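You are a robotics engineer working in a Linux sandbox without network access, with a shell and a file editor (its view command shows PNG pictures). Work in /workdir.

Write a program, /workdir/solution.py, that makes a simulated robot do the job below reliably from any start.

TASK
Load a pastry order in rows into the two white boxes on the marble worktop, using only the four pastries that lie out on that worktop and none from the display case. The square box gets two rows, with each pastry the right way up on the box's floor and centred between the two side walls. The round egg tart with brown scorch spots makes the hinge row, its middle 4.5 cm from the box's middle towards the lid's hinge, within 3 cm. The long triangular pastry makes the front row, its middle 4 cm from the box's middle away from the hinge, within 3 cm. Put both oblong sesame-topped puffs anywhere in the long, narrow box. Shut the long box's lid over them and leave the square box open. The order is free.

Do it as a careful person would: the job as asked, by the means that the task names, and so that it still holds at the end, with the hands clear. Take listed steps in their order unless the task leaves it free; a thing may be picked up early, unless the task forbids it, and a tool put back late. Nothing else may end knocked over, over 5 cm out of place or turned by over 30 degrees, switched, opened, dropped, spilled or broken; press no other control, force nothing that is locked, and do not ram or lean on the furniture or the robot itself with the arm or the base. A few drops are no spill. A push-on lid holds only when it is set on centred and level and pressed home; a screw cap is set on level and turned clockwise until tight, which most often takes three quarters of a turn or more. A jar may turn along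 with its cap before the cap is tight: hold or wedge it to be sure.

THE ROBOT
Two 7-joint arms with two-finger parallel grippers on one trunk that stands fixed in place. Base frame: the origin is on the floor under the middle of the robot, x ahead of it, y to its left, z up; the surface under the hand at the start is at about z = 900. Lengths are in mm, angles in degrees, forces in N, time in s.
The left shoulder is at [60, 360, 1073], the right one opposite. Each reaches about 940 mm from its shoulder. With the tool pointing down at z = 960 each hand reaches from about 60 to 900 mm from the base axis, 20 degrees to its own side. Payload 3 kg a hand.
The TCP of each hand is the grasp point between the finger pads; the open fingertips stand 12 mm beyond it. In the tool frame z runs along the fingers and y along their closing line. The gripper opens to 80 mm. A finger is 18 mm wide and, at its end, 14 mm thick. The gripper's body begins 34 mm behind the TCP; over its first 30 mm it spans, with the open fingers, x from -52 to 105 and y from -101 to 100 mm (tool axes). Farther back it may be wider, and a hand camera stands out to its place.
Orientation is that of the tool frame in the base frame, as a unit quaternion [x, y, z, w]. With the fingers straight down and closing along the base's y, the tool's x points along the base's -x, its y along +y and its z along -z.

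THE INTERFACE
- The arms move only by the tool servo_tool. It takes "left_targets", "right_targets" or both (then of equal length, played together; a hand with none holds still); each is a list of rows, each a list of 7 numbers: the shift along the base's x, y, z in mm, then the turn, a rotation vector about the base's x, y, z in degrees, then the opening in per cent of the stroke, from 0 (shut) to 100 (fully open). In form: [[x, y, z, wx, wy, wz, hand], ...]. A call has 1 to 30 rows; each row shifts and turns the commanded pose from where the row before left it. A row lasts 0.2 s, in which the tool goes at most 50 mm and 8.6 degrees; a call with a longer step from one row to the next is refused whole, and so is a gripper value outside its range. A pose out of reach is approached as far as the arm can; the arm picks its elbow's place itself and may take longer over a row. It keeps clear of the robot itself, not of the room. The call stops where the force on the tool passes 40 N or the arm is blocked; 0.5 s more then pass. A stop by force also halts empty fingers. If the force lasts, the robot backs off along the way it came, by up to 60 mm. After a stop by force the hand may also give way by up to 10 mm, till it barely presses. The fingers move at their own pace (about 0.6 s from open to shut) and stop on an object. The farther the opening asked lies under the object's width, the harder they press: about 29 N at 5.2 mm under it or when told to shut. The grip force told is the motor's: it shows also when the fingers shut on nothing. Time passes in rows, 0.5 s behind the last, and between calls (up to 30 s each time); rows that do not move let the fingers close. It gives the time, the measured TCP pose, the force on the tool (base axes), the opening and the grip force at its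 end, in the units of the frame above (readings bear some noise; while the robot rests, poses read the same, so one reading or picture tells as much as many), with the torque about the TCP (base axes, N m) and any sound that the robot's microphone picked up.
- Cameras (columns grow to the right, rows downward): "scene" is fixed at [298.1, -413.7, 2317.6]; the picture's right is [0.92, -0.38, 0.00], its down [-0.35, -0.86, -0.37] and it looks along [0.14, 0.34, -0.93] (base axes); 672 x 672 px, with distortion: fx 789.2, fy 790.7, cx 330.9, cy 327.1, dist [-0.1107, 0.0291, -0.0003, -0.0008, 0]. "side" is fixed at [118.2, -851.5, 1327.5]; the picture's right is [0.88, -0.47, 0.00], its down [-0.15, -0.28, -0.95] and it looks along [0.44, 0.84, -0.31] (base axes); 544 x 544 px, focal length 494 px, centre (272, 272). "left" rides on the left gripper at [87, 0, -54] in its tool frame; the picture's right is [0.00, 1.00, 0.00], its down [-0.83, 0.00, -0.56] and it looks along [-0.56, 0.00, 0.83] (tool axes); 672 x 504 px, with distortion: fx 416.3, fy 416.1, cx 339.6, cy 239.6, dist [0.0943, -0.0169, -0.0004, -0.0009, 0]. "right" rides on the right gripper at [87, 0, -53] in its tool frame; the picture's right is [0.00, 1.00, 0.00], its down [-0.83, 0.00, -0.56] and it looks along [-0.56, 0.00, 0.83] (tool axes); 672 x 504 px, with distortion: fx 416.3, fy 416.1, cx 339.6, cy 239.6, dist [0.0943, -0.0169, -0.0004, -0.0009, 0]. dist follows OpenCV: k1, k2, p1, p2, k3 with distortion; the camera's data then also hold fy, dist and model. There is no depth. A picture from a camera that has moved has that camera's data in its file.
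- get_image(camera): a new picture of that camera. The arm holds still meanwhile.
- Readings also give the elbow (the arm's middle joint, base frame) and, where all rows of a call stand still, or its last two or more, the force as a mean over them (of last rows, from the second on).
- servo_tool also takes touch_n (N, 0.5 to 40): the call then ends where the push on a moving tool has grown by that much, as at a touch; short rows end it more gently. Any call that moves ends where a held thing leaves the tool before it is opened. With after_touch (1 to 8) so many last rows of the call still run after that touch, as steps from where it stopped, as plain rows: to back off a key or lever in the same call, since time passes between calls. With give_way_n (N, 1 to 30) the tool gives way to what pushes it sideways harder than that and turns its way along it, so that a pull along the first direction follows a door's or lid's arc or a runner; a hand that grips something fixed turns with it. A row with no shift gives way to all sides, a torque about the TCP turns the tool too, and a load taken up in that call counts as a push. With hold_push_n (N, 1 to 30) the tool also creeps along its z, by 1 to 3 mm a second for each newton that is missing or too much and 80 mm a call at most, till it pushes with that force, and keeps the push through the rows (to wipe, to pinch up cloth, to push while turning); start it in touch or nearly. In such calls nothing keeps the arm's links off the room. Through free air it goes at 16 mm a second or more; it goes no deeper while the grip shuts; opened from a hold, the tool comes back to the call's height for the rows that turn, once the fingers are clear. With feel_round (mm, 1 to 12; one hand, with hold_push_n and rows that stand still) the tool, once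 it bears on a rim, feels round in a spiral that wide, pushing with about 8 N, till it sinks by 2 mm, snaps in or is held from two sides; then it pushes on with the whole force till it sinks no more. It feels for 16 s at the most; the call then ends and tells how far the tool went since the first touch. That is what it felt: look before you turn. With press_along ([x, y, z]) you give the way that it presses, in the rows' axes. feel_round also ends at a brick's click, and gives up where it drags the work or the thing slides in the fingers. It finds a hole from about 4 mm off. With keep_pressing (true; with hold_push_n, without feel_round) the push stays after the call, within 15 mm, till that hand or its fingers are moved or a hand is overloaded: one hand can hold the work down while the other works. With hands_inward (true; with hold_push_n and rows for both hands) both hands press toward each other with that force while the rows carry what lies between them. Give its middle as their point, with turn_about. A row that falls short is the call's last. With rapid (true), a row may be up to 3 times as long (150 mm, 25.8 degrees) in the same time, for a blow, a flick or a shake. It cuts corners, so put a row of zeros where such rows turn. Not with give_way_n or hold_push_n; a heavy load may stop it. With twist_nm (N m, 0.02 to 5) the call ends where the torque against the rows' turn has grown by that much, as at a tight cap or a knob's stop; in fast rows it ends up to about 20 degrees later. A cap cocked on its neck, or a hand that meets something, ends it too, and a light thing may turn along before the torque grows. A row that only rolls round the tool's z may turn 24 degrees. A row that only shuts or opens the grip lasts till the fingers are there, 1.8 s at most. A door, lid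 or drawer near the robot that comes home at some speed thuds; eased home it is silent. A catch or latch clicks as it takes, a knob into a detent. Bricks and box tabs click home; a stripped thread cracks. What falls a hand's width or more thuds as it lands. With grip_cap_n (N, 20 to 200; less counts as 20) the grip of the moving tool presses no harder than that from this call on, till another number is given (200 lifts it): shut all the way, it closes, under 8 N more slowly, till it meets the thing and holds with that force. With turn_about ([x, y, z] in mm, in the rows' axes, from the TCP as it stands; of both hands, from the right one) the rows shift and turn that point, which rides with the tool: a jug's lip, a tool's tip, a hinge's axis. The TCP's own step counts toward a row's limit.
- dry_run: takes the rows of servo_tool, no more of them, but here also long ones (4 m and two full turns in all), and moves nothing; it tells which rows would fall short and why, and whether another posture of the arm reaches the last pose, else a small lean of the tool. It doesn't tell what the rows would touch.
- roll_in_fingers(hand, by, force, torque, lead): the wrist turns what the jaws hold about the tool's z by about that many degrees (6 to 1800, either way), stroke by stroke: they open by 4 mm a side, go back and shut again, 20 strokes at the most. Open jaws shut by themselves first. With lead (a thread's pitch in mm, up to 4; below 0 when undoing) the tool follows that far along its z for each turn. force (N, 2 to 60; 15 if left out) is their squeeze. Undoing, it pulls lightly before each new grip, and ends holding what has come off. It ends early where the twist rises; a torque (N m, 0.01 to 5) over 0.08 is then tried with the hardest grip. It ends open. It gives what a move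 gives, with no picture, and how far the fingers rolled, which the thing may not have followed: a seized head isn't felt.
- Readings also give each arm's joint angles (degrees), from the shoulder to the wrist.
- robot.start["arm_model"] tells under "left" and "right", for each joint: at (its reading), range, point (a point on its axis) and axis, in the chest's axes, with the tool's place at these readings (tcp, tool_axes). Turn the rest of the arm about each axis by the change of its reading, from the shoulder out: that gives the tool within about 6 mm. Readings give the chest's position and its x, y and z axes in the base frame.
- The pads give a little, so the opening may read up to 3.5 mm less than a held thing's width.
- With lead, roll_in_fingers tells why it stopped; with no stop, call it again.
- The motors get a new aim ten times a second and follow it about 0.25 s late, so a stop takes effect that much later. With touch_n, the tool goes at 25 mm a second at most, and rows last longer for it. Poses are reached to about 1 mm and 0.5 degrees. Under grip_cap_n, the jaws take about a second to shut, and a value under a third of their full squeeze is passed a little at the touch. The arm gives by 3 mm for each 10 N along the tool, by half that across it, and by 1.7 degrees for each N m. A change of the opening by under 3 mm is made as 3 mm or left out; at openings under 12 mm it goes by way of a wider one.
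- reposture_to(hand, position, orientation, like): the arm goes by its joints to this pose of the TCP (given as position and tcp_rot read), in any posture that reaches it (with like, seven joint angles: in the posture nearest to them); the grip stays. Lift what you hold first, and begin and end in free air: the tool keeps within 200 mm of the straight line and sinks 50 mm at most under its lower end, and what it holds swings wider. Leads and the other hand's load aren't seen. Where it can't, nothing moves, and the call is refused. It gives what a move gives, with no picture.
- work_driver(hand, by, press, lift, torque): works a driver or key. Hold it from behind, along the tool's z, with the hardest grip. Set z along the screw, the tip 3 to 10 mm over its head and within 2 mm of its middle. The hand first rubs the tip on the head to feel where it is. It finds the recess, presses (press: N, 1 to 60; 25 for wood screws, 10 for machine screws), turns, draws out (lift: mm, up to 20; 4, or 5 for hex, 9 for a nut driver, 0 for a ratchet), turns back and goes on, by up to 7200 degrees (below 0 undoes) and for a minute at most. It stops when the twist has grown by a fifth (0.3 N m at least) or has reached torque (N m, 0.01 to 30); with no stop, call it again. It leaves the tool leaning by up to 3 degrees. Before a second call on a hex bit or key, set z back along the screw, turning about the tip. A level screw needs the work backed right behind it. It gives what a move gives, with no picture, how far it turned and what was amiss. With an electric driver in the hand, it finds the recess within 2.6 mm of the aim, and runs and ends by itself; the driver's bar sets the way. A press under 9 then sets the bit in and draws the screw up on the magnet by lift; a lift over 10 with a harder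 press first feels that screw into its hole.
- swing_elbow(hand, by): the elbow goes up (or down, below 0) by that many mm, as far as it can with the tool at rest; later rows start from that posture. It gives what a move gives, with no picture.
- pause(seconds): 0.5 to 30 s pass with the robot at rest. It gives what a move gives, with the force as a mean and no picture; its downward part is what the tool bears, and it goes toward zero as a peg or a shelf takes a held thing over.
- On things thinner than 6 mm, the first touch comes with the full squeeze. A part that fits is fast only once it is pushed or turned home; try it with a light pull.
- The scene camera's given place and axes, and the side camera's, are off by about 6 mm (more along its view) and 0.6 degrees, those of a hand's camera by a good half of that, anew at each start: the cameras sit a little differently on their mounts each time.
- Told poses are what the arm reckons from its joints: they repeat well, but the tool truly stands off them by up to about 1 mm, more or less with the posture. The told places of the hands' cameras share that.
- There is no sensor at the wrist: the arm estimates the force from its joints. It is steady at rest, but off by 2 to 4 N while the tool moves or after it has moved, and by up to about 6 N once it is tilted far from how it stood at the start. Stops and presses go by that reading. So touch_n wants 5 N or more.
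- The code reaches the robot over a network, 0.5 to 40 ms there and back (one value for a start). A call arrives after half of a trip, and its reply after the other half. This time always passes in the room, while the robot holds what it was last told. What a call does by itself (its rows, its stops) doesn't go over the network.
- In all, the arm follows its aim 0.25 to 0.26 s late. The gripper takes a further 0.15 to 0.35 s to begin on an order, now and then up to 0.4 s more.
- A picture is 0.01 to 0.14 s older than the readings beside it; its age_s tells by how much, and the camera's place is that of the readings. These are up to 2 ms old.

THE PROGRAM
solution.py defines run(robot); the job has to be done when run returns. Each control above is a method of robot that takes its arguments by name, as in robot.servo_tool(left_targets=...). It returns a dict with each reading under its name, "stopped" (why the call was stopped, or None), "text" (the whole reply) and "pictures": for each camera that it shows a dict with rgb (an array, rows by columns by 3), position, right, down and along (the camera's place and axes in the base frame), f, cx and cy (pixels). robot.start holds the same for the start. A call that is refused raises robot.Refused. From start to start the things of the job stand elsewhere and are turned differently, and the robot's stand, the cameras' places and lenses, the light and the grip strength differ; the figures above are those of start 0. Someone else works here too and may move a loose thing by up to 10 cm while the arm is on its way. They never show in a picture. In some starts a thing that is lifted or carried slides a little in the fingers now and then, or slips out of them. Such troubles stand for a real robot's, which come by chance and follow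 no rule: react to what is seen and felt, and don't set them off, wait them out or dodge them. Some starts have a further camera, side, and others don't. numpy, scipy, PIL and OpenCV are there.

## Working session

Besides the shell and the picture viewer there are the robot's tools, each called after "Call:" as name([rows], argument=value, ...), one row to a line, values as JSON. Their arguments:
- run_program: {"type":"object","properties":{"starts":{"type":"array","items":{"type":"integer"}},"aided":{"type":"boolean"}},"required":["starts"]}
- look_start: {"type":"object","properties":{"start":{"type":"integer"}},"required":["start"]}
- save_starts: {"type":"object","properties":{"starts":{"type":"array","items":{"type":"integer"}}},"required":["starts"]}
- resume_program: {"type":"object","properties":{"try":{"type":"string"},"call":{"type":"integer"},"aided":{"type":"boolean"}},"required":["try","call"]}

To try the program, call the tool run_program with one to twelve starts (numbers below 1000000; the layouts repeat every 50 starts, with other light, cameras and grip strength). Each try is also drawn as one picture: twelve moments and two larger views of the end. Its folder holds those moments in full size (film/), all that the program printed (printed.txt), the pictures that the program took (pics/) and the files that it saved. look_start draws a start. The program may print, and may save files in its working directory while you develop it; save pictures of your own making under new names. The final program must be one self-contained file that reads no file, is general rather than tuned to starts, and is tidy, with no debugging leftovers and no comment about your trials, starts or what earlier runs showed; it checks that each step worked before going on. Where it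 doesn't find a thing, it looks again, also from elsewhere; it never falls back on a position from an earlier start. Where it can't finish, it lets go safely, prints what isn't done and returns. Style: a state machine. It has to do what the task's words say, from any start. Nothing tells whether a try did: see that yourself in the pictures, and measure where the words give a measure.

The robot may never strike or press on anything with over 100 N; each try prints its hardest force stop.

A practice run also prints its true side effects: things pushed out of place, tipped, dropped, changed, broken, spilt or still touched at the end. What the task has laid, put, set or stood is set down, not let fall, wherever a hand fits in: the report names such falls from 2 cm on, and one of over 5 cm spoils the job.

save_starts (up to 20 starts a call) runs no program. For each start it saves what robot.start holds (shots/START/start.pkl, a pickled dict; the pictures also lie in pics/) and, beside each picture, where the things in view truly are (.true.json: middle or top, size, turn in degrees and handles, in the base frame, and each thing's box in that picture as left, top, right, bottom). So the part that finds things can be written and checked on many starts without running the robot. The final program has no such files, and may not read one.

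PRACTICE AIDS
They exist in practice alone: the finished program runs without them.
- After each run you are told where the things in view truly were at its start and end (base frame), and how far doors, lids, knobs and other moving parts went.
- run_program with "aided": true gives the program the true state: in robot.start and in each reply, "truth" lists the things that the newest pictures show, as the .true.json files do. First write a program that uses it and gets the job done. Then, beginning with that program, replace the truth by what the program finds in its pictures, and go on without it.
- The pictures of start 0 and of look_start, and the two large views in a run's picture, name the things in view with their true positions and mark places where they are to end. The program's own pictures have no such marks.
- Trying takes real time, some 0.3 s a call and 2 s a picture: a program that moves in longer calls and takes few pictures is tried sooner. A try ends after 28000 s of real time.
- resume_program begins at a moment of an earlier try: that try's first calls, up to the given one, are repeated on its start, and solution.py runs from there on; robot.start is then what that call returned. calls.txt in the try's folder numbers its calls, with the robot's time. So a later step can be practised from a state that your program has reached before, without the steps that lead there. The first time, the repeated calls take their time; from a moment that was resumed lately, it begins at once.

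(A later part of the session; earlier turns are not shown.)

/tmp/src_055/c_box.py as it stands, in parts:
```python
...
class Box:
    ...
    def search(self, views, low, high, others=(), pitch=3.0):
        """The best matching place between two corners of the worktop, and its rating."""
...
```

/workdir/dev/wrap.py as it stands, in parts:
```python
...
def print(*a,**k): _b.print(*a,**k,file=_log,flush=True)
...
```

```bash
cd /workdir && cat src/g_job.py
```

```text
def plan_stroke(arms, box, tips, slack, alongs, obstacles):
    """An arm and the poses in which its fingertips, side by side along the hinge, pass points in a box's frame."""
    options = []
    for arm, along, turn, lean in itertools.product(arms, alongs, (90, -90), (0, -15, 15, 30)):
        first = arm.wound(np.r_[box.at(along, 0), box.place[2] + turn, lean * turn / 90, 0])
        poses = np.array([np.r_[tip, first[3:]] for tip in placed(np.add(tips, [along, 0, 0]), box.place)])
        cost = tightness((arm.clearance(poses, STROKE_GAP, obstacles) + slack).min()) + abs(along) / 20 + abs(lean) / 10
        options.append((cost + arm.winding(first) ** 2 + norm(first[:3] - arm.shoulder) / 500, arm, poses))
    cost, arm, poses = min(options, key=lambda option: option[0])
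    if cost == np.inf:
        raise Trouble(f"no room for a hand at the {box.name}")
    return arm, poses


def plan_shutting(top, arms):
    """The stroke that sweeps the long box's lid down from behind."""
    box = top.long
    sweep = [(box.lid, 16, 45), (box.lid, 16, 0)] + [(angle, 1.5, 0) for angle in np.linspace(box.lid, 0, 11)]
    tips = [box.hinge + np.array([0, -LID_LEVER, off]) @ spin((1, 0, 0), angle) + [0, 8, 10 + rise] for angle, off, rise in sweep]
    return plan_stroke(arms, box, tips, [-4] * (len(tips) - 2) + [8, 8], (0, -25, 25, -55, 55), top.obstacles(box))


def plan_drawing(top, arms):
    """The stroke that draws the square box forward by the inside of its front wall."""
    tips = [(0, y - top.square.half_depth, z) for y, z in ((20, 110), (20, 50), (11 - DRAW, 50), (20 - DRAW, 50))]
    return plan_stroke(arms, top.square, tips, [0, 0, 12, 12], (0,), top.obstacles())


# ---------------------------------------------------------------- the job

ORDER = (SESAME, SESAME, TRIANGLE, TART)
ROWS = {TART: 45.0, TRIANGLE: -42.0}
LID_LEVER, LID_SHUT, DRAW, STROKE_GAP = 88.0, 4, 33.0, 34.0
EASY, AWKWARD = 16, 24


class State(Enum):
    SURVEY = auto()
    MEASURE = auto()
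    CHOOSE = auto()
    MAKE_ROOM = auto()
    APPROACH = auto()
    GRIP = auto()
    SLIDE = auto()
    CARRY = auto()
    SET_DOWN = auto()
    PUT_BACK = auto()
    RELEASE = auto()
    LOCATE = auto()
    SHUT = auto()
    CHECK = auto()
    RECOVER = auto()
    FINISH = auto()
    END = auto()


PATIENCE = {State.SURVEY: 5, State.CHOOSE: 50, State.CHECK: 4, State.RECOVER: 8}


class Job:
    """The state machine. Each state is a method that does one step, checks it and names the next state."""

    def __init__(self, robot):
        self.robot, self.top = robot, Worktop()
        self.arms = [Arm(robot, hand) for hand in HANDS]
        self.views, self.trail, self.visits = [], [], Counter()
        self.move = self.load = self.failed = None
        self.box_in_doubt = False

    def run(self):
        state = State.SURVEY
        while state is not State.END:
            self.visits[state] += 1
            if self.visits[state] > PATIENCE.get(state, math.inf):
                state = State.FINISH
            try:
                state = getattr(self, state.name.lower())()
            except Exception as trouble:  # Whatever went wrong, the hands must still let go and come clear.
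                print(f"{state.name}: {trouble}")
                self.failed, state = state, State.END if state is State.FINISH else State.RECOVER

    # ------------------------------------------------------------ moving

    def park(self, arm):
        if norm(arm.aim - arm.lookout(45)) > 20:
            if self.top.pastries:
                self.travel(arm, arm.lookout(45), alone=False)
            else:
                arm.swing(arm.lookout(45))

    def travel(self, arm, goal, alone=True):
        for other in self.arms:
            if alone and other is not arm:
                self.park(other)
        obstacles = self.top.obstacles()
        for pose in self.top.route(arm, arm.aim, goal, obstacles)[1:]:
            arm.glide(pose, obstacles)

    def carrying_stops(self):
        """The poses at which a lifted pastry is looked at on its way; one comes just short of each box wall."""
        move = self.move
        start, goal = way_out(move.pick.pose)[2], way_out(move.put.pose, move.boxed)[2]
        way = between(self.top.route(move.pick.arm, start, goal, self.top.obstacles(move.pastry), self.load), 170, 90)
        stops = [shifted(move.pick.pose, 16 * UP), start]
        for leg in zip(way, way[1:]):
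            poses = between(leg, 8, 90)
            near = np.any([box.covers(poses[:, :3], 55) for box in self.top.boxes], axis=0)
            stops += [pose for pose in poses[:-1][near[1:] > near[:-1]] if norm(pose - leg[0]) > 30] + [leg[1]]
        return stops

    def bring(self, pose):
        """Take the held pastry to a pose: exactly straight when low, and by the joints in free air."""
        arm = self.move.pick.arm
        if min(arm.aim[2], pose[2]) < TABLE + 65:
            arm.go(pose, GENTLE * 1.5)
        else:
            arm.glide(pose, self.top.obstacles(self.move.pastry), self.load)

    def stroke(self, arm, poses, touch):
        """Pass the fingertips through poses, easing into the last, and rise. Tells whether nothing stopped them."""
        self.travel(arm, poses[0])
        arm.jaws(STROKE_GAP)
        stopped = any(arm.follow(pose, speed, touch) for pose, speed in zip(poses[1:], [GENTLE] * (len(poses) - 2) + [8]))
        arm.go(shifted(arm.aim, 50 * UP), BRISK)
        return not stopped

    def withdraw(self):
        """Set down what is held right where the hand is, and take both hands up out of the way."""
        if self.load:
            arm, self.load = self.move.pick.arm, None
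            with suppress(self.robot.Refused):
                arm.lower(at_height(arm.aim, self.move.pick.pose[2] + FLOOR), GENTLE)
                arm.jaws(self.move.grip.release)
            self.move.pastry.expect(np.r_[arm.tcp[:2], self.move.pastry.place[2]])
        for arm in self.arms:
            with suppress(Trouble, self.robot.Refused):
                if arm.tcp[2] < TABLE + 65:
                    arm.jaws(min(arm.asked + 10, OPEN))
                    arm.follow(way_out(arm.aim)[2], GENTLE, 2 * TOUCH)
                self.park(arm)

    def setback(self, state):
        """Note that the move failed, so that the next plan prefers another hold."""
        self.move.pastry.failures.append(self.move.pick)
        return state

    # ------------------------------------------------------------ looking

    def inspect(self, points, distances, views, lowest=TABLE):
        arm, pose = self.top.viewpoint(self.arms, points, distances, views, lowest)
        self.travel(arm, pose)
        arm.jaws(OPEN)
        return arm.look()

    def go_round(self, box, distances, lowest=TABLE):
        views = []
        for _ in range(3):
            views.append(self.inspect(placed(box.wire(0, 15)[0], box.place), distances, views, lowest))
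        return views

    def measure_box(self, box, distances, lowest=TABLE):
        """Update a box's place from new views all round it. Gives the views."""
        views = self.go_round(box, distances, lowest)
        place, rating = box.fit(views, box.place, self.top.others(box))
        if rating < 0.35:
            place, rating = box.search(views, box.place - 250, box.place + 250, self.top.others(box))
        if rating < 0.25:
            raise Trouble(f"the {box.name} is not in sight")
        self.top.move_box(box, place)
        return views

    def confirm_box(self, box, view, least=0.24):
        """Refine a box's place from one close view. Tells whether it stands about where it was thought to."""
        place, rating = box.fit([view], box.place, self.top.others(box), blurs=(2.0, 0.8), pull=0.003)
        if rating > 0.24:
            self.top.move_box(box, place)
        return rating > least

    def sight(self, pastry, view, within, least=0.35):
        """Update the pastry's place from a view. Tells whether it was there to be seen."""
        others = [p.place for p in self.top.pastries if p is not pastry]
        fits = [(*s.fit(form, pastry.place, within), s.weight, form)
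                for s in silhouettes(view, self.top.boxes) for form in pastry.forms]
        fits = [fit for fit in fits if fit[1] > (least if fit[3] is pastry.form else 0.6)
                and all(math.dist(fit[0][:2], other[:2]) > 30 for other in others)]
        if fits:
            place, _, weight, pastry.form = max(fits, key=lambda fit: fit[1] + 0.15 * (fit[3] is pastry.form))
            pastry.see(place, weight)
        return bool(fits)

    def glimpse(self, pastry, view):
        """Whether a view that shows too little of the pastry's outline at least has it where it should be."""
        skin = pastry.skin
        shown = view.shows(view.free, skin) & ~self.top.hides(skin, view.eye)
        return (shown & view.shows(view.baked, skin)).mean() > max(0.68 * shown.mean(), 0.1)

    def take_stock(self):
        """Find the pastries and the clutter in the views; what lies under the shut lid stays as it is."""
        covered = [p for p in self.top.pastries if self.lid_is_shut() and p.shape is SESAME]
        found = find_pastries(self.views, self.top.boxes, ORDER[len(covered):])
        for pastry, known in itertools.product(found, self.top.pastries):
            if norm(pastry.foot - known.foot) < 30:
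                pastry.failures = known.failures
        self.top.pastries = covered + found
        self.top.chart(self.views)

    def holds_well(self, view):
        return self.move.pick.arm.holds() and self.load.track(view, self.top) and self.load.steady

    # ------------------------------------------------------------ progress

    def box_for(self, pastry):
        return self.top.long if pastry.shape is SESAME else self.top.square

    def inside(self, pastry):
        return self.box_for(pastry).covers(pastry.foot, -15)

    def packed(self, pastry, within=None):
        if pastry.shape is SESAME:
            return self.inside(pastry)
        off = math.dist(pastry.place[:2], self.top.square.at(0, ROWS[pastry.shape])[:2])
        return off < (within or (18 if pastry.shape is TART else 11)) and not pastry.misturned

    def lid_is_shut(self):
        return self.top.long.lid <= LID_SHUT

    def plan(self, pastries):
        """The next move for any of some pastries of one kind, or None."""
        planners, moves = [Planner(self.top, self.arms, pastry) for pastry in pastries], []
        for planner in planners:
            if self.inside(planner.pastry) and (nudge := planner.nudge(self.top.square.at(0, ROWS[planner.shape]))):
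                return nudge
        for way in (Planner.direct, Planner.staging):
            if all(move.cost > EASY for move in moves):
                moves += filter(None, map(way, planners))
        return min(moves, key=lambda move: move.cost, default=None)

    def room_would_help(self, pastries):
        """Whether the square box can be drawn forward, and that makes an awkward or impossible move easier."""
        box, place, cost = self.top.square, self.top.square.place, self.move.cost if self.move else np.inf
        if not pastries or cost < AWKWARD or self.visits[State.MAKE_ROOM]:
            return False
        around = self.top.obstacles(box)
        around = around[~box.covers(around, 1)]
        self.top.move_box(box, box.forward(DRAW))
        move = not box.covers(around, 8).any() and self.top.supports(box.place, 60) and self.plan(pastries)
        self.top.move_box(box, place)
        return bool(move) and move.cost < cost - 6

    # ------------------------------------------------------------ states

    def survey(self):
        """Look over the whole worktop from high up with both hands' cameras."""
        views, turn = {}, 7 * (self.visits[State.SURVEY] - 1)
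        for arm in self.arms:
            self.park(arm)
            arm.jaws(OPEN)
        for arm in self.arms:
            views[arm] = arm.pan([arm.lookout(angle + turn) for angle in (-35, -5, 25, 55, 80 - turn)])
            if not arm.mount.any():
                arm.mount[0] = camera_shift(views[arm][:3])
        places = np.array([p.place[:2] for p in find_pastries(sum(views.values(), []), (), ORDER) + self.top.pastries])
        if len(places) == 0:
            raise Trouble("no pastry in sight")
        for arm in self.arms:
            poses = [arm.lookout(angle + turn, from_behind=True) for angle in (-35, -10, 15, 40, 65)]
            views[arm] += arm.pan([pose for pose in poses if norm(places - pose[:2]).min() < 300])
            arm.mount[1] += camera_turn(views[arm])
        self.views = sum(views.values(), [])
        for i, box in enumerate(self.top.boxes[:1 if self.lid_is_shut() else 2]):
            place, _ = box.search(self.views, places.min(0) - 250, places.max(0) + 350, self.top.boxes[:i])
            if place is None:
                raise Trouble(f"the {box.name} is not in sight")
            box.place = place
        self.take_stock()
        return State.MEASURE

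    def measure(self):
        """Take a closer look at the open boxes, and count the pastries."""
        for box in self.top.boxes[:1 if self.lid_is_shut() else 2]:
            self.views += self.measure_box(box, (300, 380), lowest=TABLE + 250)
        self.take_stock()
        self.views = []
        return State.CHOOSE if len(self.top.pastries) == len(ORDER) or self.visits[State.SURVEY] > 2 else State.SURVEY

    def choose(self):
        """Plan the next step: the puffs, the lid over them, the front row, and then the hinge row."""
        puffs = sum(pastry.shape is SESAME and self.packed(pastry) for pastry in self.top.pastries)
        if puffs == ORDER.count(SESAME) and not self.lid_is_shut() and self.visits[State.SHUT] < 3:
            return State.SHUT
        for shape in dict.fromkeys(ORDER):
            pastries = [p for p in self.top.pastries
                        if p.shape is shape and not self.packed(p) and not p.misturned and len(p.failures) < 12]
            self.move = self.plan(pastries)
            if self.room_would_help(pastries):
                return State.MAKE_ROOM
            if self.move:
                return State.APPROACH
        return State.CHECK

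    def make_room(self):
        """Draw the square box forward a little, so that its lid overhangs less of what is behind it."""
        box = self.top.square
        if self.stroke(*plan_drawing(self.top, self.arms), TOUCH + 3):
            self.top.move_box(box, box.forward(DRAW))
        self.measure_box(box, (260, 320))
        return State.CHOOSE

    def approach(self):
        """Come down over the pastry in stages, each time looking whether it is where the hand is going."""
        move, arm, stage = self.move, self.move.pick.arm, 2
        planner = Planner(self.top, self.arms, move.pastry)
        self.travel(arm, way_out(move.pick.pose)[stage])
        arm.jaws(move.grip.wide)
        for _ in range(8):
            before, view = move.pick.pose, arm.look()
            seen = self.sight(move.pastry, view, *((110, 0.35) if stage == 2 else (20, 0.22))) or self.glimpse(move.pastry, view)
            pick = seen and planner.pick(arm, move.grip, move.pick.hold, near=before)
            if not pick or norm(pick.pose - before) > (25 if stage == 2 else 8):
                arm.go(way_out(before)[2], BRISK)
                return self.setback(State.CHOOSE if seen else State.LOCATE)
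            move.pick = pick
            stage -= norm(pick.pose - before) < 3 * stage
            arm.go(way_out(pick.pose)[max(stage, 1)], BRISK)
            if stage == 0:
                return State.GRIP if move.grip.means is Means.LIFT else State.SLIDE
        raise Trouble(f"the {move.pastry.shape.name} does not stay in one place")

    def grip(self):
        """Centre the pastry between the fingers, take hold of it and note how it looks there."""
        move, arm, pastry = self.move, self.move.pick.arm, self.move.pastry
        if not arm.lower(move.pick.pose, GENTLE):
            return self.setback(State.RELEASE)
        arm.jaws(move.grip.snug)
        seated = arm.wedge(move.grip.holding + pastry.oversize - 6 * (pastry.form is SESAME_ON_EDGE))
        if not seated or arm.pinch() < 0.6:
            pastry.oversize = np.clip(pastry.oversize + (-2 if seated else 1), -6, 3)
            return self.setback(State.RELEASE)
        across = heading(arm.pose[3] + 90)
        foot = np.r_[pastry.place[:2], floor_at(pastry.place, self.top.boxes)]
        self.load = Load(pastry.form, foot + across * ((arm.tcp - foot) @ across), pastry.place[2], arm.look())
        self.trail = [move.pick.pose]
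        return State.CARRY

    def slide(self):
        """Push the pastry along, or draw it with the fingertips resting lightly on its top."""
        move, arm = self.move, self.move.pick.arm
        if move.grip.means is Means.DRAG:
            touch, ready = 2 * TOUCH, arm.lower(shifted(move.pick.pose, 11 * UP), GENTLE) and arm.bear_down(2.5, 18)
        else:
            touch, ready = TOUCH, arm.lower(move.pick.pose, GENTLE)
        if not ready or not arm.lower(at_height(move.put.pose, arm.aim[2]), GENTLE, touch):
            return self.setback(State.RELEASE)
        move.pastry.expect(move.put.place)
        if move.grip.means is Means.PUSH:
            arm.go(shifted(arm.aim, -move.grip.run_up(move.put.place)), GENTLE)
        return State.RELEASE

    def carry(self):
        """Lift the pastry and take it to over its new place, seeing on the way that it comes along."""
        move, arm = self.move, self.move.pick.arm
        for i, pose in enumerate(self.carrying_stops()):
            if i > 0:
                if not self.holds_well(arm.look()):
                    return State.PUT_BACK
                self.trail.insert(0, arm.aim)
            move.pastry.expect(move.place_under((arm.aim + pose) / 2))
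            self.bring(pose)
        return State.SET_DOWN

    def set_down(self):
        """Lower the pastry in two stages, allowing for where the box stands and how the fingers hold it now."""
        move, arm, box = self.move, self.move.pick.arm, self.box_for(self.move.pastry)
        move.pastry.expect(move.put.place)
        for rise in (30, 0):
            view = arm.look()
            if not self.holds_well(view):
                return State.PUT_BACK
            # One close view may show too little of a box; it is doubted only until it has been measured anew.
            moved = rise and move.boxed and not self.confirm_box(box, view, 0.16) and not move.pastry.failures
            pose = self.load.pose_for(move.pastry.place, floor_at(move.put.place, self.top.boxes), move.put.pose)
            self.trail.insert(0, arm.aim)
            arm.go(at_height(pose, arm.aim[2]), GENTLE)
            if moved or not arm.lower(shifted(pose, rise * UP), GENTLE):
                self.box_in_doubt = move.boxed
                return State.PUT_BACK
        return State.RELEASE

    def put_back(self):
        """Set down a pastry that cannot go on: close by if there is room, else back along the way it came."""
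        move, arm = self.move, self.move.pick.arm
        planner, way = Planner(self.top, self.arms, move.pastry), []
        while arm.holds():
            if not way and len(self.trail) > 2 and not self.box_in_doubt:
                way = planner.landing(move, self.load)
            poses = way or self.trail
            pose = poses.pop(0)
            move.pastry.expect(move.place_under((arm.aim + pose) / 2))
            if not poses:
                arm.lower(shifted(pose, 3 * UP), GENTLE / 2)
                break
            self.bring(pose)
        move.pastry.oversize -= 0.6 * (move.pastry.oversize > -2)
        return self.setback(State.RELEASE)

    def release(self):
        """Open the fingers and rise clear of the pastry."""
        move, arm = self.move, self.move.pick.arm
        arm.jaws(move.grip.release)
        self.load = None
        if arm.tcp[2] < TABLE + 65:
            for pose in way_out(arm.aim, self.inside(move.pastry))[1:]:
                arm.go(pose, BRISK)
        return State.LOCATE

    def locate(self):
        """See where the pastry lies now, from up to three sides, and whether its box has stayed put."""
        pastry, box, views = self.move.pastry, self.box_for(self.move.pastry), []
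        if self.box_in_doubt:
            self.box_in_doubt = False
            self.measure_box(box, (260, 320))
        for distances in ((200, 260), (300, 380), (300, 380)):
            views.append(self.inspect(pastry.skin, distances, views))
            if self.inside(pastry) and len(views) == 1 and not self.confirm_box(box, views[0]):
                self.measure_box(box, (260, 320))
            if self.sight(pastry, views[-1], 130):
                stuck = self.move.grip.means is Means.DRAG and math.dist(pastry.place[:2], self.move.pick.place[:2]) < 10
                return self.setback(State.CHOOSE) if stuck else State.CHOOSE
        return State.SURVEY

    def shut(self):
        """Sweep the long box's lid down with the fingertips, and see how far it went."""
        box, others = self.top.long, [self.top.square]
        if self.visits[State.SHUT] == 1:
            box.lid = box.raised_lid(self.measure_box(box, (220, 280)), others)
        self.stroke(*plan_shutting(self.top, self.arms), TOUCH + 3 * self.visits[State.SHUT])
        views = self.go_round(box, (220, 280))
        angle = box.lowered_lid(views)
        box.lid = box.raised_lid(views, others) if angle is None else angle
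        return State.CHOOSE

    def check(self):
        """Measure both rows in the square box once more."""
        rows = [p for p in self.top.pastries if p.shape in ROWS and self.packed(p)]
        views = self.measure_box(self.top.square, (260, 320))
        for pastry in rows:
            clearest = sorted(views, key=lambda view: self.top.hides(pastry.skin, view.eye).mean())
            if not any(self.sight(pastry, view, 60) for view in clearest):
                return State.SURVEY
        return State.FINISH if all(map(self.packed, rows)) else State.CHOOSE

    def recover(self):
        """After a fault, put back what is held, clear the hands and look at everything afresh."""
        if self.load and self.failed is not State.PUT_BACK:
            return State.PUT_BACK
        self.withdraw()
        return self.setback(State.SURVEY) if self.move else State.SURVEY

    def finish(self):
        self.withdraw()
        undone = Counter(ORDER) - Counter(p.shape for p in self.top.pastries if self.packed(p, within=28))
        for shape, count in undone.items():
            print(f"Not done: {count} {shape.name} not in its place.")
        if not self.lid_is_shut():
            print("Not done: the long box's lid is not shut.")
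        return State.END


def run(robot):
    Job(robot).run()
```

```bash
cd /workdir && cat dev/wrap.py; echo ------; cat dev/xr.py; echo ------; cat dev/rep.py; echo -----; cat dev/lg; ls runs | tail -30; df -h /workdir | tail -1
```

```text
# ================= dev wrapper
import builtins as _b,pickle as _pk,time as _t,traceback as _tb,sys as _sys
np.set_printoptions(precision=1,suppress=True,linewidth=200)
_log=open('out.txt','w')
def print(*a,**k): _b.print(*a,**k,file=_log,flush=True)
_D=dict(state='',views=[],truth=None,job=None,t=0)
_N={SESAME:'sesame pork puff',TART:'portuguese egg tart',TRIANGLE:'curry puff','square box':'four-tart box','long box':'long puff box'}
for _k in(SESAME,TART,TRIANGLE): _N[_k.upturned]=_N[_k]
_N[SESAME_ON_EDGE]=_N[SESAME]
def _true(key,near):
    T=[t for t in (_D['truth'] or []) if t['name']==_N[key]]
    if not T: return None
    t=min(T,key=lambda t:math.dist(t.get('centre',t.get('top'))[:2],near[:2]))
    c=t.get('centre',t.get('top'));return np.array([c[0],c[1],t['yaw'],c[2],t.get('tilt',0)],float)
def _err(key,place):
    t=_true(key,place)
    if t is None: return '?'
    e=place-t[:3];e[2]=0 if key is TART else wrap(e[2],180 if key is SESAME else 360);return f'err {e} z {t[3]:.0f} tilt {t[4]:.0f}'
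def _patch(cls,name):
    old=getattr(cls,name)
    def deco(f):
        setattr(cls,name,lambda self,*a,**k:f(old,self,*a,**k))
    return deco
@_patch(Arm,'look')
def _(old,self):
    r=self.robot.get_image(camera=self.hand);p=r['pictures'][self.hand];_D['truth']=r.get('truth')
    q={k:v for k,v in p.items() if k!='rgb'}
    _D['views'].append(dict(n=_D['n'],hand=self.hand,pic=q,tcp=self.tcp,axes=self.axes,gap=self.gap,mount=self.mount,truth=_D['truth'],tag=_D['state']))
    return View(p,self.tcp,self.axes,self.gap,self.mount)
@_patch(Arm,'note')
def _(old,self,reply):
    old(self,reply);self.reply=reply;_D['t']=reply['time_s']
    if reply.get('stopped'): print('    STOP',reply['stopped'][:90])
    if 'ound:' in reply.get('text','') or 'thud' in reply.get('text',''): print('    SOUND',[l for l in reply['text'].split('\n') if 'ound' in l or 'thud' in l])
@_patch(Arm,'follow')
def _(old,self,goal,*a,**k):
    r=old(self,goal,*a,**k);e=self.pose-goal
    print(f"    >{_D['n']} {self.hand[0]} {np.round(goal).astype(int).tolist()} off {norm(e[:3]):.1f} {norm(e[3:]):.1f} el {norm(self.chain(self.solve(self.pose[None])[0])[2][0,3]-self.reply[self.hand+'_elbow']):.0f} F {np.array(self.reply[self.hand+'_ft_force'])} gap {self.gap} sq {self.squeeze}")
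    if EXTRA_LOOKS and _D['state'] in EXTRA_LOOKS and _D['truth'] is not None and a[0]<60:
        self.look();print('      truth',[(t['name'][:6],t.get('centre'),t.get('yaw',t.get('now')),t.get('tilt')) for t in _D['truth'] if 'centre' in t and math.dist(t['centre'][:2],self.tcp[:2])<110])
    return r
@_patch(Arm,'swing')
def _(old,self,*poses):
    t=_D['t'];old(self,*poses);e=self.pose-poses[-1]
    if _D['state'] not in('survey','measure'): print(f"    ~{_D['n']} {self.hand[0]} {np.round(poses[-1]).astype(int).tolist()} n {len(poses)} top {max(p[2] for p in poses):.0f} off {norm(e[:3]):.1f} {norm(e[3:]):.1f} {_D['t']-t:.0f}s gap {self.gap} sq {self.squeeze}")
@_patch(Job,'survey')
def _(old,self):
    if not QUICK or self.top.pastries: return old(self)
    T=self.robot.start['truth'];_D['truth']=T
    for b in self.top.boxes: b.place=_true(b.name,[0,0])[:3]
    for arm in self.arms:
        V=arm.pan([arm.lookout(a) for a in(-15,15,45)]);arm.mount[0]=camera_shift(V);arm.mount[1]=camera_turn(V)
    self.top.pastries=[Pastry(k,np.array([*t['centre'][:2],t['yaw']],float)) for k in(SESAME,TART,TRIANGLE) for t in T if t['name']==_N[k]]
    w=self.top;a=wrap(w.pastries[-1].place[2]+90,180);w.find_wall=lambda v:(a,(w.feet@heading(a)).min()+560);w.chart([]);del w.find_wall;return State.CHOOSE
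@_patch(Job,'sight')
def _(old,self,pastry,view,*a,**k):
    r=old(self,pastry,view,*a,**k)
    rt=max([s.rate(pastry.form,np.r_[pastry.place[:2],TABLE][None],spin(UP,pastry.place[2])[None])[0] for s in silhouettes(view,self.top.boxes) if len(s.rays)]+[0])
    print(f"  sight #{_D['n']}",pastry.shape.name[:3],r,f'{rt:.2f}',pastry.place,_err(pastry.shape,pastry.place),('ONEDGE' if pastry.form is SESAME_ON_EDGE else 'UPTURNED')*(pastry.form is not pastry.shape))
    t=_true(pastry.shape,pastry.place)
    if USE_TRUTH and t is not None and math.dist(t[:2],pastry.place[:2])<40:
        pastry.place=np.r_[t[:2],pastry.place[2]+(0 if pastry.shape is TART else wrap(t[2]-pastry.place[2],pastry.shape.symmetry))];r=True
    return r
@_patch(Load,'track')
def _(old,self,view,*a,**k):
    r=old(self,view,*a,**k);c=view.tcp+view.axes@(self.origin+self.axes@(self.shape.size[2]/2*UP));A=view.axes@self.axes
    print(f"  track #{_D['n']}",r,f"{_D['climb']:.2f} z {c[2]:.0f} tilt {np.degrees(np.arccos(min(1,A[2,2]))):.0f}",_err(self.shape,np.r_[c[:2],bearing(A[:,0])]))
    return r
@_patch(Job,'measure_box')
def _(old,self,box,*a,**k):
    b=box.place.copy();r=old(self,box,*a,**k)
    print(f"  box #{_D['n']}",box.name,f"{_D['climb']:.2f}",box.place,'lid',box.lid,'changed',box.place-b,_err(box.name,box.place),[t['now'] for t in _D['truth'] or [] if t['name']==_N[box.name]+' lid']);return r
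_climb=climb
def climb(*a):
    r=_climb(*a);_D['climb']=r[1];_D['best']=r[0];return r
@_patch(Job,'confirm_box')
def _(old,self,box,view,*a):
    b=box.place.copy();r=old(self,box,view,*a);print(f"  in_place #{_D['n']}",r,f"{_D['climb']:.2f}",_D['best']-b,_err(box.name,box.place));return r
@_patch(Box,'raised_lid')
def _(old,self,*a):
    r=old(self,*a);print(f"  open #{_D['n']}",r);return r
@_patch(Box,'lowered_lid')
def _(old,self,views):
    r=old(self,views);print(f"  lid #{_D['n']}",r,[t['now'] for t in _D['truth'] or [] if t['name']==_N[self.name]+' lid'],_err(self.name,self.place));return r
@_patch(Arm,'wedge')
def _(old,self,z):
    _D['fz']=[];r=old(self,z);print(f"    sink #{_D['n']}",r,self.tcp[2],self.gap,self.squeeze,'peak',round(max(_D['fz'])-_D['fz'][0],1));return r
@_patch(Arm,'step_down')
def _(old,self,s):
    f=_D.setdefault('fz',[]);f+=[self.support]*(not f);old(self,s);f.append(self.support)
@_patch(Arm,'pinch')
def _(old,self):
    r=old(self);print(f"  pinch {r:.2f} gap",self.gap);return r
def _state(name):
    @_patch(Job,name)
    def _(old,self):
        _D['state']=name;t0=_t.process_time();print(name.upper(),f"call {_D['n']} t={_D['t']:.0f}")
        try: r=old(self)
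        except Trouble: raise
        except Exception: print(_tb.format_exc());raise
        if name=='choose' and r is State.APPROACH:
            m=self.move;print('  move',m.pastry.shape.name,'boxed' if m.boxed else m.grip.means.name,m.pick.arm.hand,m.pick.hold,f'cost {m.pick.cost:.1f} {m.put.cost:.1f}',m.pastry.place,'->',m.put.place,f'cpu {_t.process_time()-t0:.0f}')
        if name in('survey','measure'): print('  found',[(p.shape.name[:3],p.place.round().tolist()) for p in self.top.pastries],[b.place for b in self.top.boxes],len(self.top.clutter),[(a.mount[0],np.degrees(a.mount[1])) for a in self.arms],f'cpu {_t.process_time()-t0:.0f}')
        return r
for _s in State:
    if hasattr(Job,_s.name.lower()): _state(_s.name.lower())
class _Count:
    def __init__(s,r): s._r=r;s.start=r.start;s.Refused=r.Refused;_D['n']=0
    def __getattr__(s,n):
        def f(**k):
            _D['n']+=1
            try: return getattr(s._r,n)(**k)
            except s.Refused: _D['n']-=REFUSED_UNCOUNTED;raise
        return f
REFUSED_UNCOUNTED=0
_run=run
def run(robot):
    try: _run(_Count(robot))
    except Exception: print(_tb.format_exc());_b.print('EXCEPTION')
    finally:
        print('END calls',_D['n'],'t',_D['t'],'cpu',_t.process_time(),'MB',__import__('resource').getrusage(0).ru_maxrss//1000);_pk.dump(_D['views'],open('views.pkl','wb'))
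------
QUICK=True
def tr(arm,sh,near):
    arm.look();t=_true(sh,near)
    if t is None:
        _D['truth']=arm.robot.get_image(camera='scene').get('truth');t=_true(sh,near)
    return t
def roll(job,arm,p,way,back,path,pitch=0,gap=16,z0=14,turn=0,speed=25,verbose=True):
    """way: absolute push direction"""
    u=heading(way);pose=arm.wound(np.r_[p.foot-back*u+z0*UP,way+turn,pitch,0])
    job.travel(arm,shifted(pose,70*UP));arm.jaws(gap);arm.go(shifted(pose,30*UP),BRISK);arm.lower(pose,GENTLE)
    for f,z in path:
        s=arm.follow(shifted(pose,f*u+z*UP),speed,TOUCH)
        if verbose: print('X',f,z,s and s[:30],tr(arm,p.shape,p.place),np.array(arm.reply[arm.hand+'_ft_force']))
    arm.go(shifted(arm.aim,40*UP),BRISK)
def relocate(job,p):
    t=tr(job.arms[0],p.shape,p.place)
    if t is not None: p.expect(np.r_[t[:2],p.place[2]])
    v=job.inspect(p.skin,(200,260),[]);job.sight(p,v,130);print('X seen',p.place,p.form is not p.shape,_true(p.shape,p.place))
def setup(robot):
    job=Job(robot);w=job.top
    T=_D['truth']=robot.get_image(camera='scene')['truth']
    return job,w
def _run(robot):
    job=Job(robot);job.survey();p=[q for q in job.top.pastries if q.shape is TRIANGLE][0];arm=job.arms[0]
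    arm.go(shifted(arm.aim,40*UP),BRISK)
    relocate(job,p)
    roll(job,arm,p,p.place[2]-90+SKEW,BACK,PATH,gap=GAP,z0=Z0,pitch=PITCH,verbose=VERB)
    relocate(job,p)
SKEW=0;BACK=48;GAP=16;Z0=18;PITCH=0;VERB=True
------
"""short report of runs: python dev/rep.py 020"""
import sys,glob,re
for d in sorted(glob.glob(f'/workdir/runs/{sys.argv[1]}*'),key=lambda d:int(d.split('start')[1])):
    L=open(d+'/out.txt').read().split('\n');o=[]
    for l in L:
        w=l.split()
        if not w: continue
        if w[0] in('SURVEY','PUT_BACK','RECOVER','MAKE_ROOM','SHUT','CHECK'): o.append(w[0]+'@'+w[2])
        elif w[0]=='move': m=re.search(r'move (...).*? (boxed|LIFT|PUSH|DRAG) (.)\w+ (\(.*?\)) cost (\S+) (\S+)',l);o.append(f"{m[1]}{'' if m[2]=='boxed' else m[2]}:{m[3]}{m[4].replace(' ','')}c{float(m[5])+float(m[6]):.0f}")
        elif w[0] in('sight','track','in_place','sink') and w[2]=='False': o.append('!'+w[0]+w[1])
        elif w[0]=='lid': o.append('lid'+w[2]+w[3])
        elif w[0]=='STOP' and 'left the' not in l and 'held' not in l: o.append('stop')
        elif w[0]=='SOUND': o.append('thud')
        elif w[0].endswith(':') or w[0] in('Not','Traceback'): o.append('<'+l[:110]+'>')
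        elif w[0]=='END': o.append(f't{float(w[4]):.0f} cpu{float(w[6]):.0f} '+''.join(w[8:9]))
    print(d.split('/')[-1],' '.join(o))
-----
#!/bin/sh
# dev/lg RUN from to : log lines between call numbers
python3 - "$@" <<'P'
import sys,re
d,a,b=sys.argv[1],int(sys.argv[2]),int(sys.argv[3]);n=0
for l in open(f'/workdir/runs/{d}/out.txt'):
    m=re.search(r'(?:call |[#>~])(\d+)',l)
    if m: n=int(m[1])
    if a<=n<=b and not(len(sys.argv)>4 and l.startswith('    ')): print(re.sub(' +',' ',l.rstrip())[:170])
P
055_start83
056_start2
057_start2
058_start2
059_start100
059_start101
059_start102
059_start105
059_start106
059_start108
059_start109
059_start110
059_start112
059_start115
059_start116
059_start118
060_start109
061_start111
061_start119
061_start121
061_start124
061_start125
061_start126
061_start127
061_start131
061_start134
061_start135
061_start136
061_start138
062_start12
/dev/vda        252G  8.5G   73G  11% /
```

```bash
cd /workdir && grep -n "" runs/061_start121/out.txt | tail -90 | cut -c1-220
```

```text
151:PUT_BACK call 370 t=496
152:  pinch 0.12 gap 64.9
153:RELEASE call 374 t=500
154:LOCATE call 376 t=503
155:    ~378 l [410, 492, 1019, -90, -15, 0] n 1 top 1019 off 0.5 0.2 2s gap 77.0 sq 0.1
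156:  sight #381 tri True 0.88 [432.9 439.9 273.2] err [-0.1  0.9  0.2] z 918 tilt 0 
157:CHOOSE call 381 t=508
158:  move triangular pastry boxed left (0, 0) cost 3.5 5.3 [432.9 439.9 273.2] -> [614.1 264.5  79.6] cpu 1
159:APPROACH call 381 t=508
160:    ~384 l [370, 496, 1005, 50, -4, 0] n 2 top 1012 off 0.4 0.2 8s gap 80.1 sq 0.1
161:    ~387 l [433, 446, 984, 97, 0, 0] n 2 top 994 off 0.6 0.2 4s gap 80.1 sq 0.1
162:  sight #388 tri True 0.76 [433.2 439.2 272.9] err [ 0.2  0.2 -0.1] z 918 tilt 0 
163:    >389 l [433, 445, 944, 96, 0, 0] off 0.7 0.3 el 2 F [-1.5 -0.2  0.4] gap 80.1 sq 0.1
164:  sight #390 tri True 0.83 [433.2 439.1 272.9] err [ 0.2  0.1 -0.1] z 918 tilt 0 
165:    >391 l [433, 445, 944, 96, 0, 0] off 0.7 0.3 el 2 F [-1.2 -0.3  0.3] gap 80.1 sq 0.1
166:GRIP call 391 t=523
167:    >392 l [433, 445, 914, 96, 0, 0] off 0.9 0.3 el 1 F [-0.4 -0.4  0.7] gap 80.1 sq 0.1
168:    >395 l [433, 445, 941, 96, 0, 0] off 1.2 0.5 el 1 F [-1.  -0.4 -1. ] gap 75.0 sq 0.0
169:    STOP stopped in row 1 (left hand): the held thing left the tool; the commanded pose is now the 
170:    sink #409 True 914.5 66.3 3.0 peak 9.6
171:  pinch 3.16 gap 66.1
172:CARRY call 414 t=546
173:    >415 l [433, 445, 930, 96, 0, 0] off 0.5 0.1 el 2 F [ 0.1 -0.3 -1.5] gap 66.3 sq 3.0
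174:  track #416 True 0.96 z 933 tilt 0 err [-1.4  0.4 -2.1] z 933 tilt 0
175:    >417 l [433, 445, 984, 96, 0, 0] off 0.6 0.1 el 3 F [ 0.1  1.1 -2.5] gap 66.1 sq 3.3
176:  track #418 True 0.93 z 987 tilt 0 err [-1.6  1.3 -2.1] z 987 tilt 0
177:    ~420 l [488, 479, 1005, 32, 0, 0] n 1 top 1005 off 0.3 0.2 4s gap 66.1 sq 2.6
178:  track #421 True 0.78 z 1007 tilt 1 err [-0.3  2.4 -1.2] z 1007 tilt 2
179:    ~423 l [537, 429, 1005, 3, 0, 0] n 1 top 1005 off 0.5 0.3 3s gap 66.1 sq 3.1
180:  track #424 True 0.82 z 1007 tilt 0 err [ 0.8  2.4 -1. ] z 1007 tilt 2
181:    STOP stopped (left hand): the held thing left the tool; the commanded pose is now the measured 
182:    ~427 l [598, 369, 1005, -32, 0, 0] n 1 top 1005 off 0.1 0.2 4s gap 65.1 sq 0.1
183:  pinch 0.08 gap 65.1
184:PUT_BACK call 432 t=566
185:  pinch 0.08 gap 65.1
186:RELEASE call 436 t=570
187:LOCATE call 438 t=573
188:    ~441 l [594, 419, 1029, 30, 25, 0] n 2 top 1029 off 0.5 0.3 4s gap 77.2 sq 0.0
189:  sight #444 tri True 0.63 [627.  434.7 334.6] err [ -0.   -3.3 178.6] z 919 tilt 167 UPTURNED
190:CHOOSE call 444 t=579
191:  move egg tart boxed left (-13, 0) cost 0.2 4.8 [653.  499.8 -10. ] -> [549.2 276.4 169.6] cpu 3
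192:APPROACH call 444 t=579
193:    ~450 l [657, 508, 990, -115, -13, 0] n 5 top 1022 off 0.3 0.2 12s gap 80.1 sq 0.0
194:  sight #451 egg True 0.82 [658.5 509.2 -10. ] err [0.5 0.2 0. ] z 915 tilt 0 
195:    >452 l [662, 517, 990, -115, -13, 0] off 0.7 0.4 el 1 F [-0.1  0.  -2.1] gap 80.1 sq 0.1
196:  sight #453 egg True 0.77 [658.4 509.  -10. ] err [0.4 0.  0. ] z 915 tilt 0 
197:    >454 l [658, 509, 951, -115, -13, 0] off 0.2 0.4 el 1 F [ 0.  -1.3 -1.2] gap 80.1 sq 0.1
198:  sight #455 egg True 0.62 [658.3 508.8 -10. ] err [ 0.3 -0.2  0. ] z 915 tilt 0 
199:    >456 l [658, 509, 951, -115, -13, 0] off 0.3 0.4 el 1 F [ 0.6 -1.4 -1.8] gap 80.1 sq 0.1
200:GRIP call 456 t=595
201:    >457 l [658, 509, 921, -115, -13, 0] off 0.9 0.4 el 3 F [ 0.  -1.1  0. ] gap 80.1 sq 0.1
202:    >460 l [658, 509, 948, -115, -13, 0] off 0.4 0.4 el 2 F [ 0.  -0.8 -3.7] gap 72.9 sq 0.0
203:    sink #474 True 920.8 65.6 1.7 peak 7.0
204:  pinch 1.78 gap 65.6
205:CARRY call 479 t=617
206:    >480 l [658, 509, 937, -115, -13, 0] off 0.8 0.3 el 2 F [-1.1  0.8 -0.7] gap 65.6 sq 1.7
207:  track #481 True 0.96 z 931 tilt 0 err [-0.6  0.8  0. ] z 931 tilt 0
208:    >482 l [662, 517, 990, -115, -13, 0] off 1.1 0.3 el 2 F [-0.3  1.3 -1.6] gap 65.6 sq 1.9
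209:  track #483 True 0.82 z 984 tilt 0 err [-1.   1.4  0. ] z 984 tilt 0
210:    ~485 l [616, 418, 999, -140, -13, 0] n 1 top 999 off 0.8 0.3 3s gap 65.6 sq 1.1
211:  track #486 True 0.68 z 994 tilt 1 err [-0.4  0.9  0. ] z 994 tilt 0
212:    ~488 l [606, 397, 1001, -145, -13, 0] n 1 top 1001 off 0.6 0.3 2s gap 65.6 sq 2.1
213:  track #489 True 0.62 z 996 tilt 0 err [0.5 2.5 0. ] z 996 tilt 0
214:    ~491 l [549, 276, 1013, -175, -13, 0] n 1 top 1013 off 0.4 0.3 3s gap 65.6 sq 1.9
215:SET_DOWN call 491 t=627
216:  track #492 True 0.47 z 1008 tilt 1 err [1.  1.4 0. ] z 1007 tilt 0
217:  in_place #492 True 0.50 [-0.3 -1.8  0.2] err [1.2 0.5 0.8] z 901 tilt 0
218:    >493 l [549, 275, 1013, -175, -13, 0] off 0.6 0.5 el 2 F [-0.4 -0.1 -0.1] gap 65.5 sq 0.7
219:    >494 l [549, 275, 958, -175, -13, 0] off 0.7 0.5 el 6 F [-1.2 -0.1 -0.9] gap 65.6 sq 1.9
220:  track #495 True 0.58 z 953 tilt 1 err [0.2 1.1 0. ] z 953 tilt 0
221:    >496 l [550, 274, 958, -175, -13, 0] off 0.5 0.5 el 6 F [-1.2  0.3 -0.5] gap 65.5 sq 1.5
222:    >497 l [550, 274, 928, -175, -13, 0] off 1.0 0.5 el 8 F [ 1.5 -0.3 -0.6] gap 65.5 sq 1.2
223:RELEASE call 497 t=634
224:    >500 l [550, 274, 958, -175, -13, 0] off 0.9 0.5 el 5 F [ 0.6 -0.3 -3.2] gap 77.5 sq 0.2
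225:    >501 l [550, 274, 1013, -175, -13, 0] off 0.5 0.5 el 2 F [ 0.6 -0.8 -3.5] gap 77.5 sq 0.1
226:LOCATE call 501 t=639
227:    ~503 l [564, 275, 1036, -180, 5, 0] n 1 top 1036 off 0.4 0.4 2s gap 77.5 sq 0.1
228:  in_place #506 True 0.56 [-0.6 -0.5 -0.3] err [0.5 0.1 0.5] z 901 tilt 0
229:  sight #506 egg True 0.68 [549.4 273.5 169.5] err [0.4 0.5 0. ] z 919 tilt 0 
230:CHOOSE call 506 t=644
231:CHECK call 506 t=644
232:    ~508 l [592, 263, 1103, -180, 25, 0] n 1 top 1103 off 0.6 0.4 2s gap 77.5 sq 0.1
233:    ~513 l [585, 302, 1098, -60, 5, 0] n 3 top 1101 off 0.2 0.3 6s gap 77.5 sq 0.0
234:    ~517 l [569, 241, 1098, 30, 5, 0] n 2 top 1098 off 0.3 0.2 5s gap 77.5 sq 0.1
235:  box #518 square box 0.47 [592.8 266.9  79.3] lid 115 changed [ 0.3  0.8 -0.2] err [0.8 0.9 0.3] z 901 tilt 0 [115.0]
236:  sight #518 egg True 0.86 [549.2 273.7 169.3] err [0.2 0.7 0. ] z 919 tilt 0 
237:FINISH call 518 t=657
238:    ~523 l [350, 650, 1360, 45, 13, 0] n 4 top 1360 off 0.2 0.4 6s gap 77.5 sq 0.0
239:Not done: 1 triangular pastry not in its place.
240:END calls 523 t 663.8 cpu 91.430759579 MB 284
```

```bash
cd /workdir && grep -n "" runs/061_start121/out.txt | sed -n 120,152p | cut -c1-200; ls runs/061_start121; cat runs/061_start121/printed.txt | tail; for d in runs/0[45]* runs/061*; do [ -f $d/out.txt ] && python3 - $d <<'P'
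import sys,re
d=sys.argv[1];L=open(d+'/out.txt').read().split('\n');cur=None;last=None;o=[]
for i,l in enumerate(L):
    if l.startswith('  move'): cur=l.split()[1][:3]
    if l.startswith('  track') and 'True' in l: last=re.search(r' z (\d+)',l)[1]
    if l.startswith('GRIP'): last=None
    if l.startswith('PUT_BACK'):
        lost='pinch' in L[i-1] or 'pinch' in L[i+1]
        s=next((m for m in L[i:] if m.startswith('  sight')),'')
        t=re.search(r'z (\d+) tilt (\d+)',s)
        o.append(f"{cur}:{'LOST' if lost else 'back'} lastz={last} -> {t and t.groups()}")
if o: print(d,o)
P
done
```

```text
120:    >298 l [687, -47, 979, -58, 0, 0] off 0.4 0.3 el 7 F [-0.8  1.   1.6] gap 33.7 sq 0.1
121:    SOUND ['heard: thud']
122:    >299 l [688, -49, 964, -58, 0, 0] off 1.8 0.3 el 7 F [ 1.2 -2.1  2.3] gap 33.8 sq 0.4
123:    >300 l [688, -49, 1014, -58, 0, 0] off 0.5 0.3 el 6 F [-0.5 -1.4  0.1] gap 33.7 sq 0.1
124:    ~305 l [671, -43, 1124, -120, 25, 0] n 4 top 1124 off 0.6 0.1 6s gap 33.7 sq 0.1
125:    ~310 l [610, -29, 1100, -75, 20, 0] n 1 top 1100 off 0.6 0.2 3s gap 80.1 sq 0.0
126:    ~314 l [650, -79, 1116, 60, 5, 0] n 3 top 1116 off 0.3 0.3 6s gap 80.1 sq 0.1
127:    ~320 l [699, -44, 1064, -210, 5, 0] n 4 top 1103 off 0.3 0.1 11s gap 80.1 sq 0.0
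128:  lid #321 1 [-0.0] err [ 0.8  0.9 -0. ] z 901 tilt 0
129:CHOOSE call 321 t=445
130:  move triangular pastry boxed left (-5, 0) cost 0.5 6.6 [424.2 437.3 271.9] -> [614.1 264.5  79.6] cpu 1
131:APPROACH call 321 t=445
132:    ~325 l [654, 276, 1005, -168, 2, 0] n 3 top 1044 off 0.7 0.1 8s gap 80.1 sq 0.0
133:    ~328 l [543, 458, 984, -85, -5, 0] n 2 top 995 off 1.2 0.4 4s gap 80.1 sq 0.1
134:    ~331 l [424, 447, 984, -85, -5, 0] n 2 top 984 off 0.7 0.3 4s gap 80.1 sq 0.0
135:  sight #332 tri True 0.86 [425.1 437.7 271.9] err [-0.9  0.7 -0.1] z 918 tilt 0 
136:    >333 l [425, 444, 944, -85, -5, 0] off 0.7 0.2 el 0 F [ 0.5 -1.8  0.1] gap 80.1 sq 0.1
137:  sight #334 tri True 0.88 [425.3 437.5 272.1] err [-0.7  0.5  0.1] z 918 tilt 0 
138:    >335 l [425, 444, 944, -84, -5, 0] off 0.9 0.2 el 0 F [ 0.7 -1.8  0.2] gap 80.1 sq 0.0
139:GRIP call 335 t=463
140:    >336 l [425, 444, 914, -84, -5, 0] off 0.9 0.2 el 1 F [ 1.2 -2.2  1.2] gap 80.1 sq 0.1
141:    >339 l [425, 444, 941, -84, -5, 0] off 0.9 0.3 el 1 F [ 0.5 -1.5  0.5] gap 75.0 sq 0.0
142:    STOP stopped in row 1 (left hand): the held thing left the tool; the commanded pose is now the 
143:    sink #356 True 913.6 66.3 3.0 peak 9.7
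144:  pinch 3.46 gap 66.3
145:CARRY call 361 t=488
146:    >362 l [425, 444, 930, -84, -5, 0] off 0.6 0.5 el 2 F [ 2.4 -0.3  0.1] gap 66.1 sq 3.7
147:  track #363 True 0.94 z 934 tilt 0 err [-3.3  0.6 -1.4] z 935 tilt 0
148:    STOP stopped in row 4 (left hand): the held thing left the tool; the commanded pose is now the 
149:    >365 l [425, 447, 984, -84, -5, 0] off 0.3 0.3 el 3 F [ 0.7 -1.6 -0.4] gap 64.9 sq 0.0
150:  pinch 0.08 gap 64.9
151:PUT_BACK call 370 t=496
152:  pinch 0.12 gap 64.9
calls.txt
film
film.png
out.txt
pics
printed.txt
solution.py
views.pkl
runs/040_start26 ["tri:back lastz=932 -> ('918', '0')", "tri:LOST lastz=932 -> ('918', '0')", "tri:back lastz=932 -> ('918', '0')", "tri:back lastz=932 -> ('918', '0')", "tri:back lastz=933 -> ('918', '0')", "tri:back lastz=932 -> ('918', '0')"]
runs/046_start4 ["ses:back lastz=1011 -> ('919', '0')"]
runs/049_start12 ["ses:LOST lastz=988 -> ('918', '170')"]
runs/049_start2 ["ses:LOST lastz=935 -> ('137', '173')", "ses:back lastz=1017 -> ('919', '0')"]
runs/050_start59 ["ses:back lastz=925 -> ('919', '0')"]
runs/051_start54 ["tri:back lastz=1011 -> ('918', '0')"]
runs/055_start2 ["ses:LOST lastz=1005 -> ('918', '170')"]
runs/056_start2 ["ses:back lastz=1084 -> ('918', '170')"]
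runs/057_start2 ["ses:LOST lastz=None -> ('922', '99')", "ses:LOST lastz=None -> ('922', '99')", "ses:LOST lastz=None -> ('922', '99')", "ses:LOST lastz=None -> ('922', '99')", "ses:back lastz=None -> ('922', '99')", "ses:back lastz=None -> ('922', '99')", "ses:back lastz=None -> ('922', '99')", "ses:back lastz=None -> ('922', '99')", "ses:back lastz=None -> ('922', '99')"]
runs/059_start109 ["ses:back lastz=926 -> ('919', '0')"]
runs/061_start121 ["tri:LOST lastz=934 -> ('918', '0')", "tri:LOST lastz=1007 -> ('919', '167')"]
```

```bash
cd /workdir && dev/mk final && cp solution.py /tmp/final_061.py && cp -r src /tmp/src_061 && wc -l solution.py && tail -3 solution.py
```

```text
undefined {'tocsr', 'trouble', 'col'} unused set() long []
built
1825 solution.py

def run(robot):
    Job(robot).run()
```

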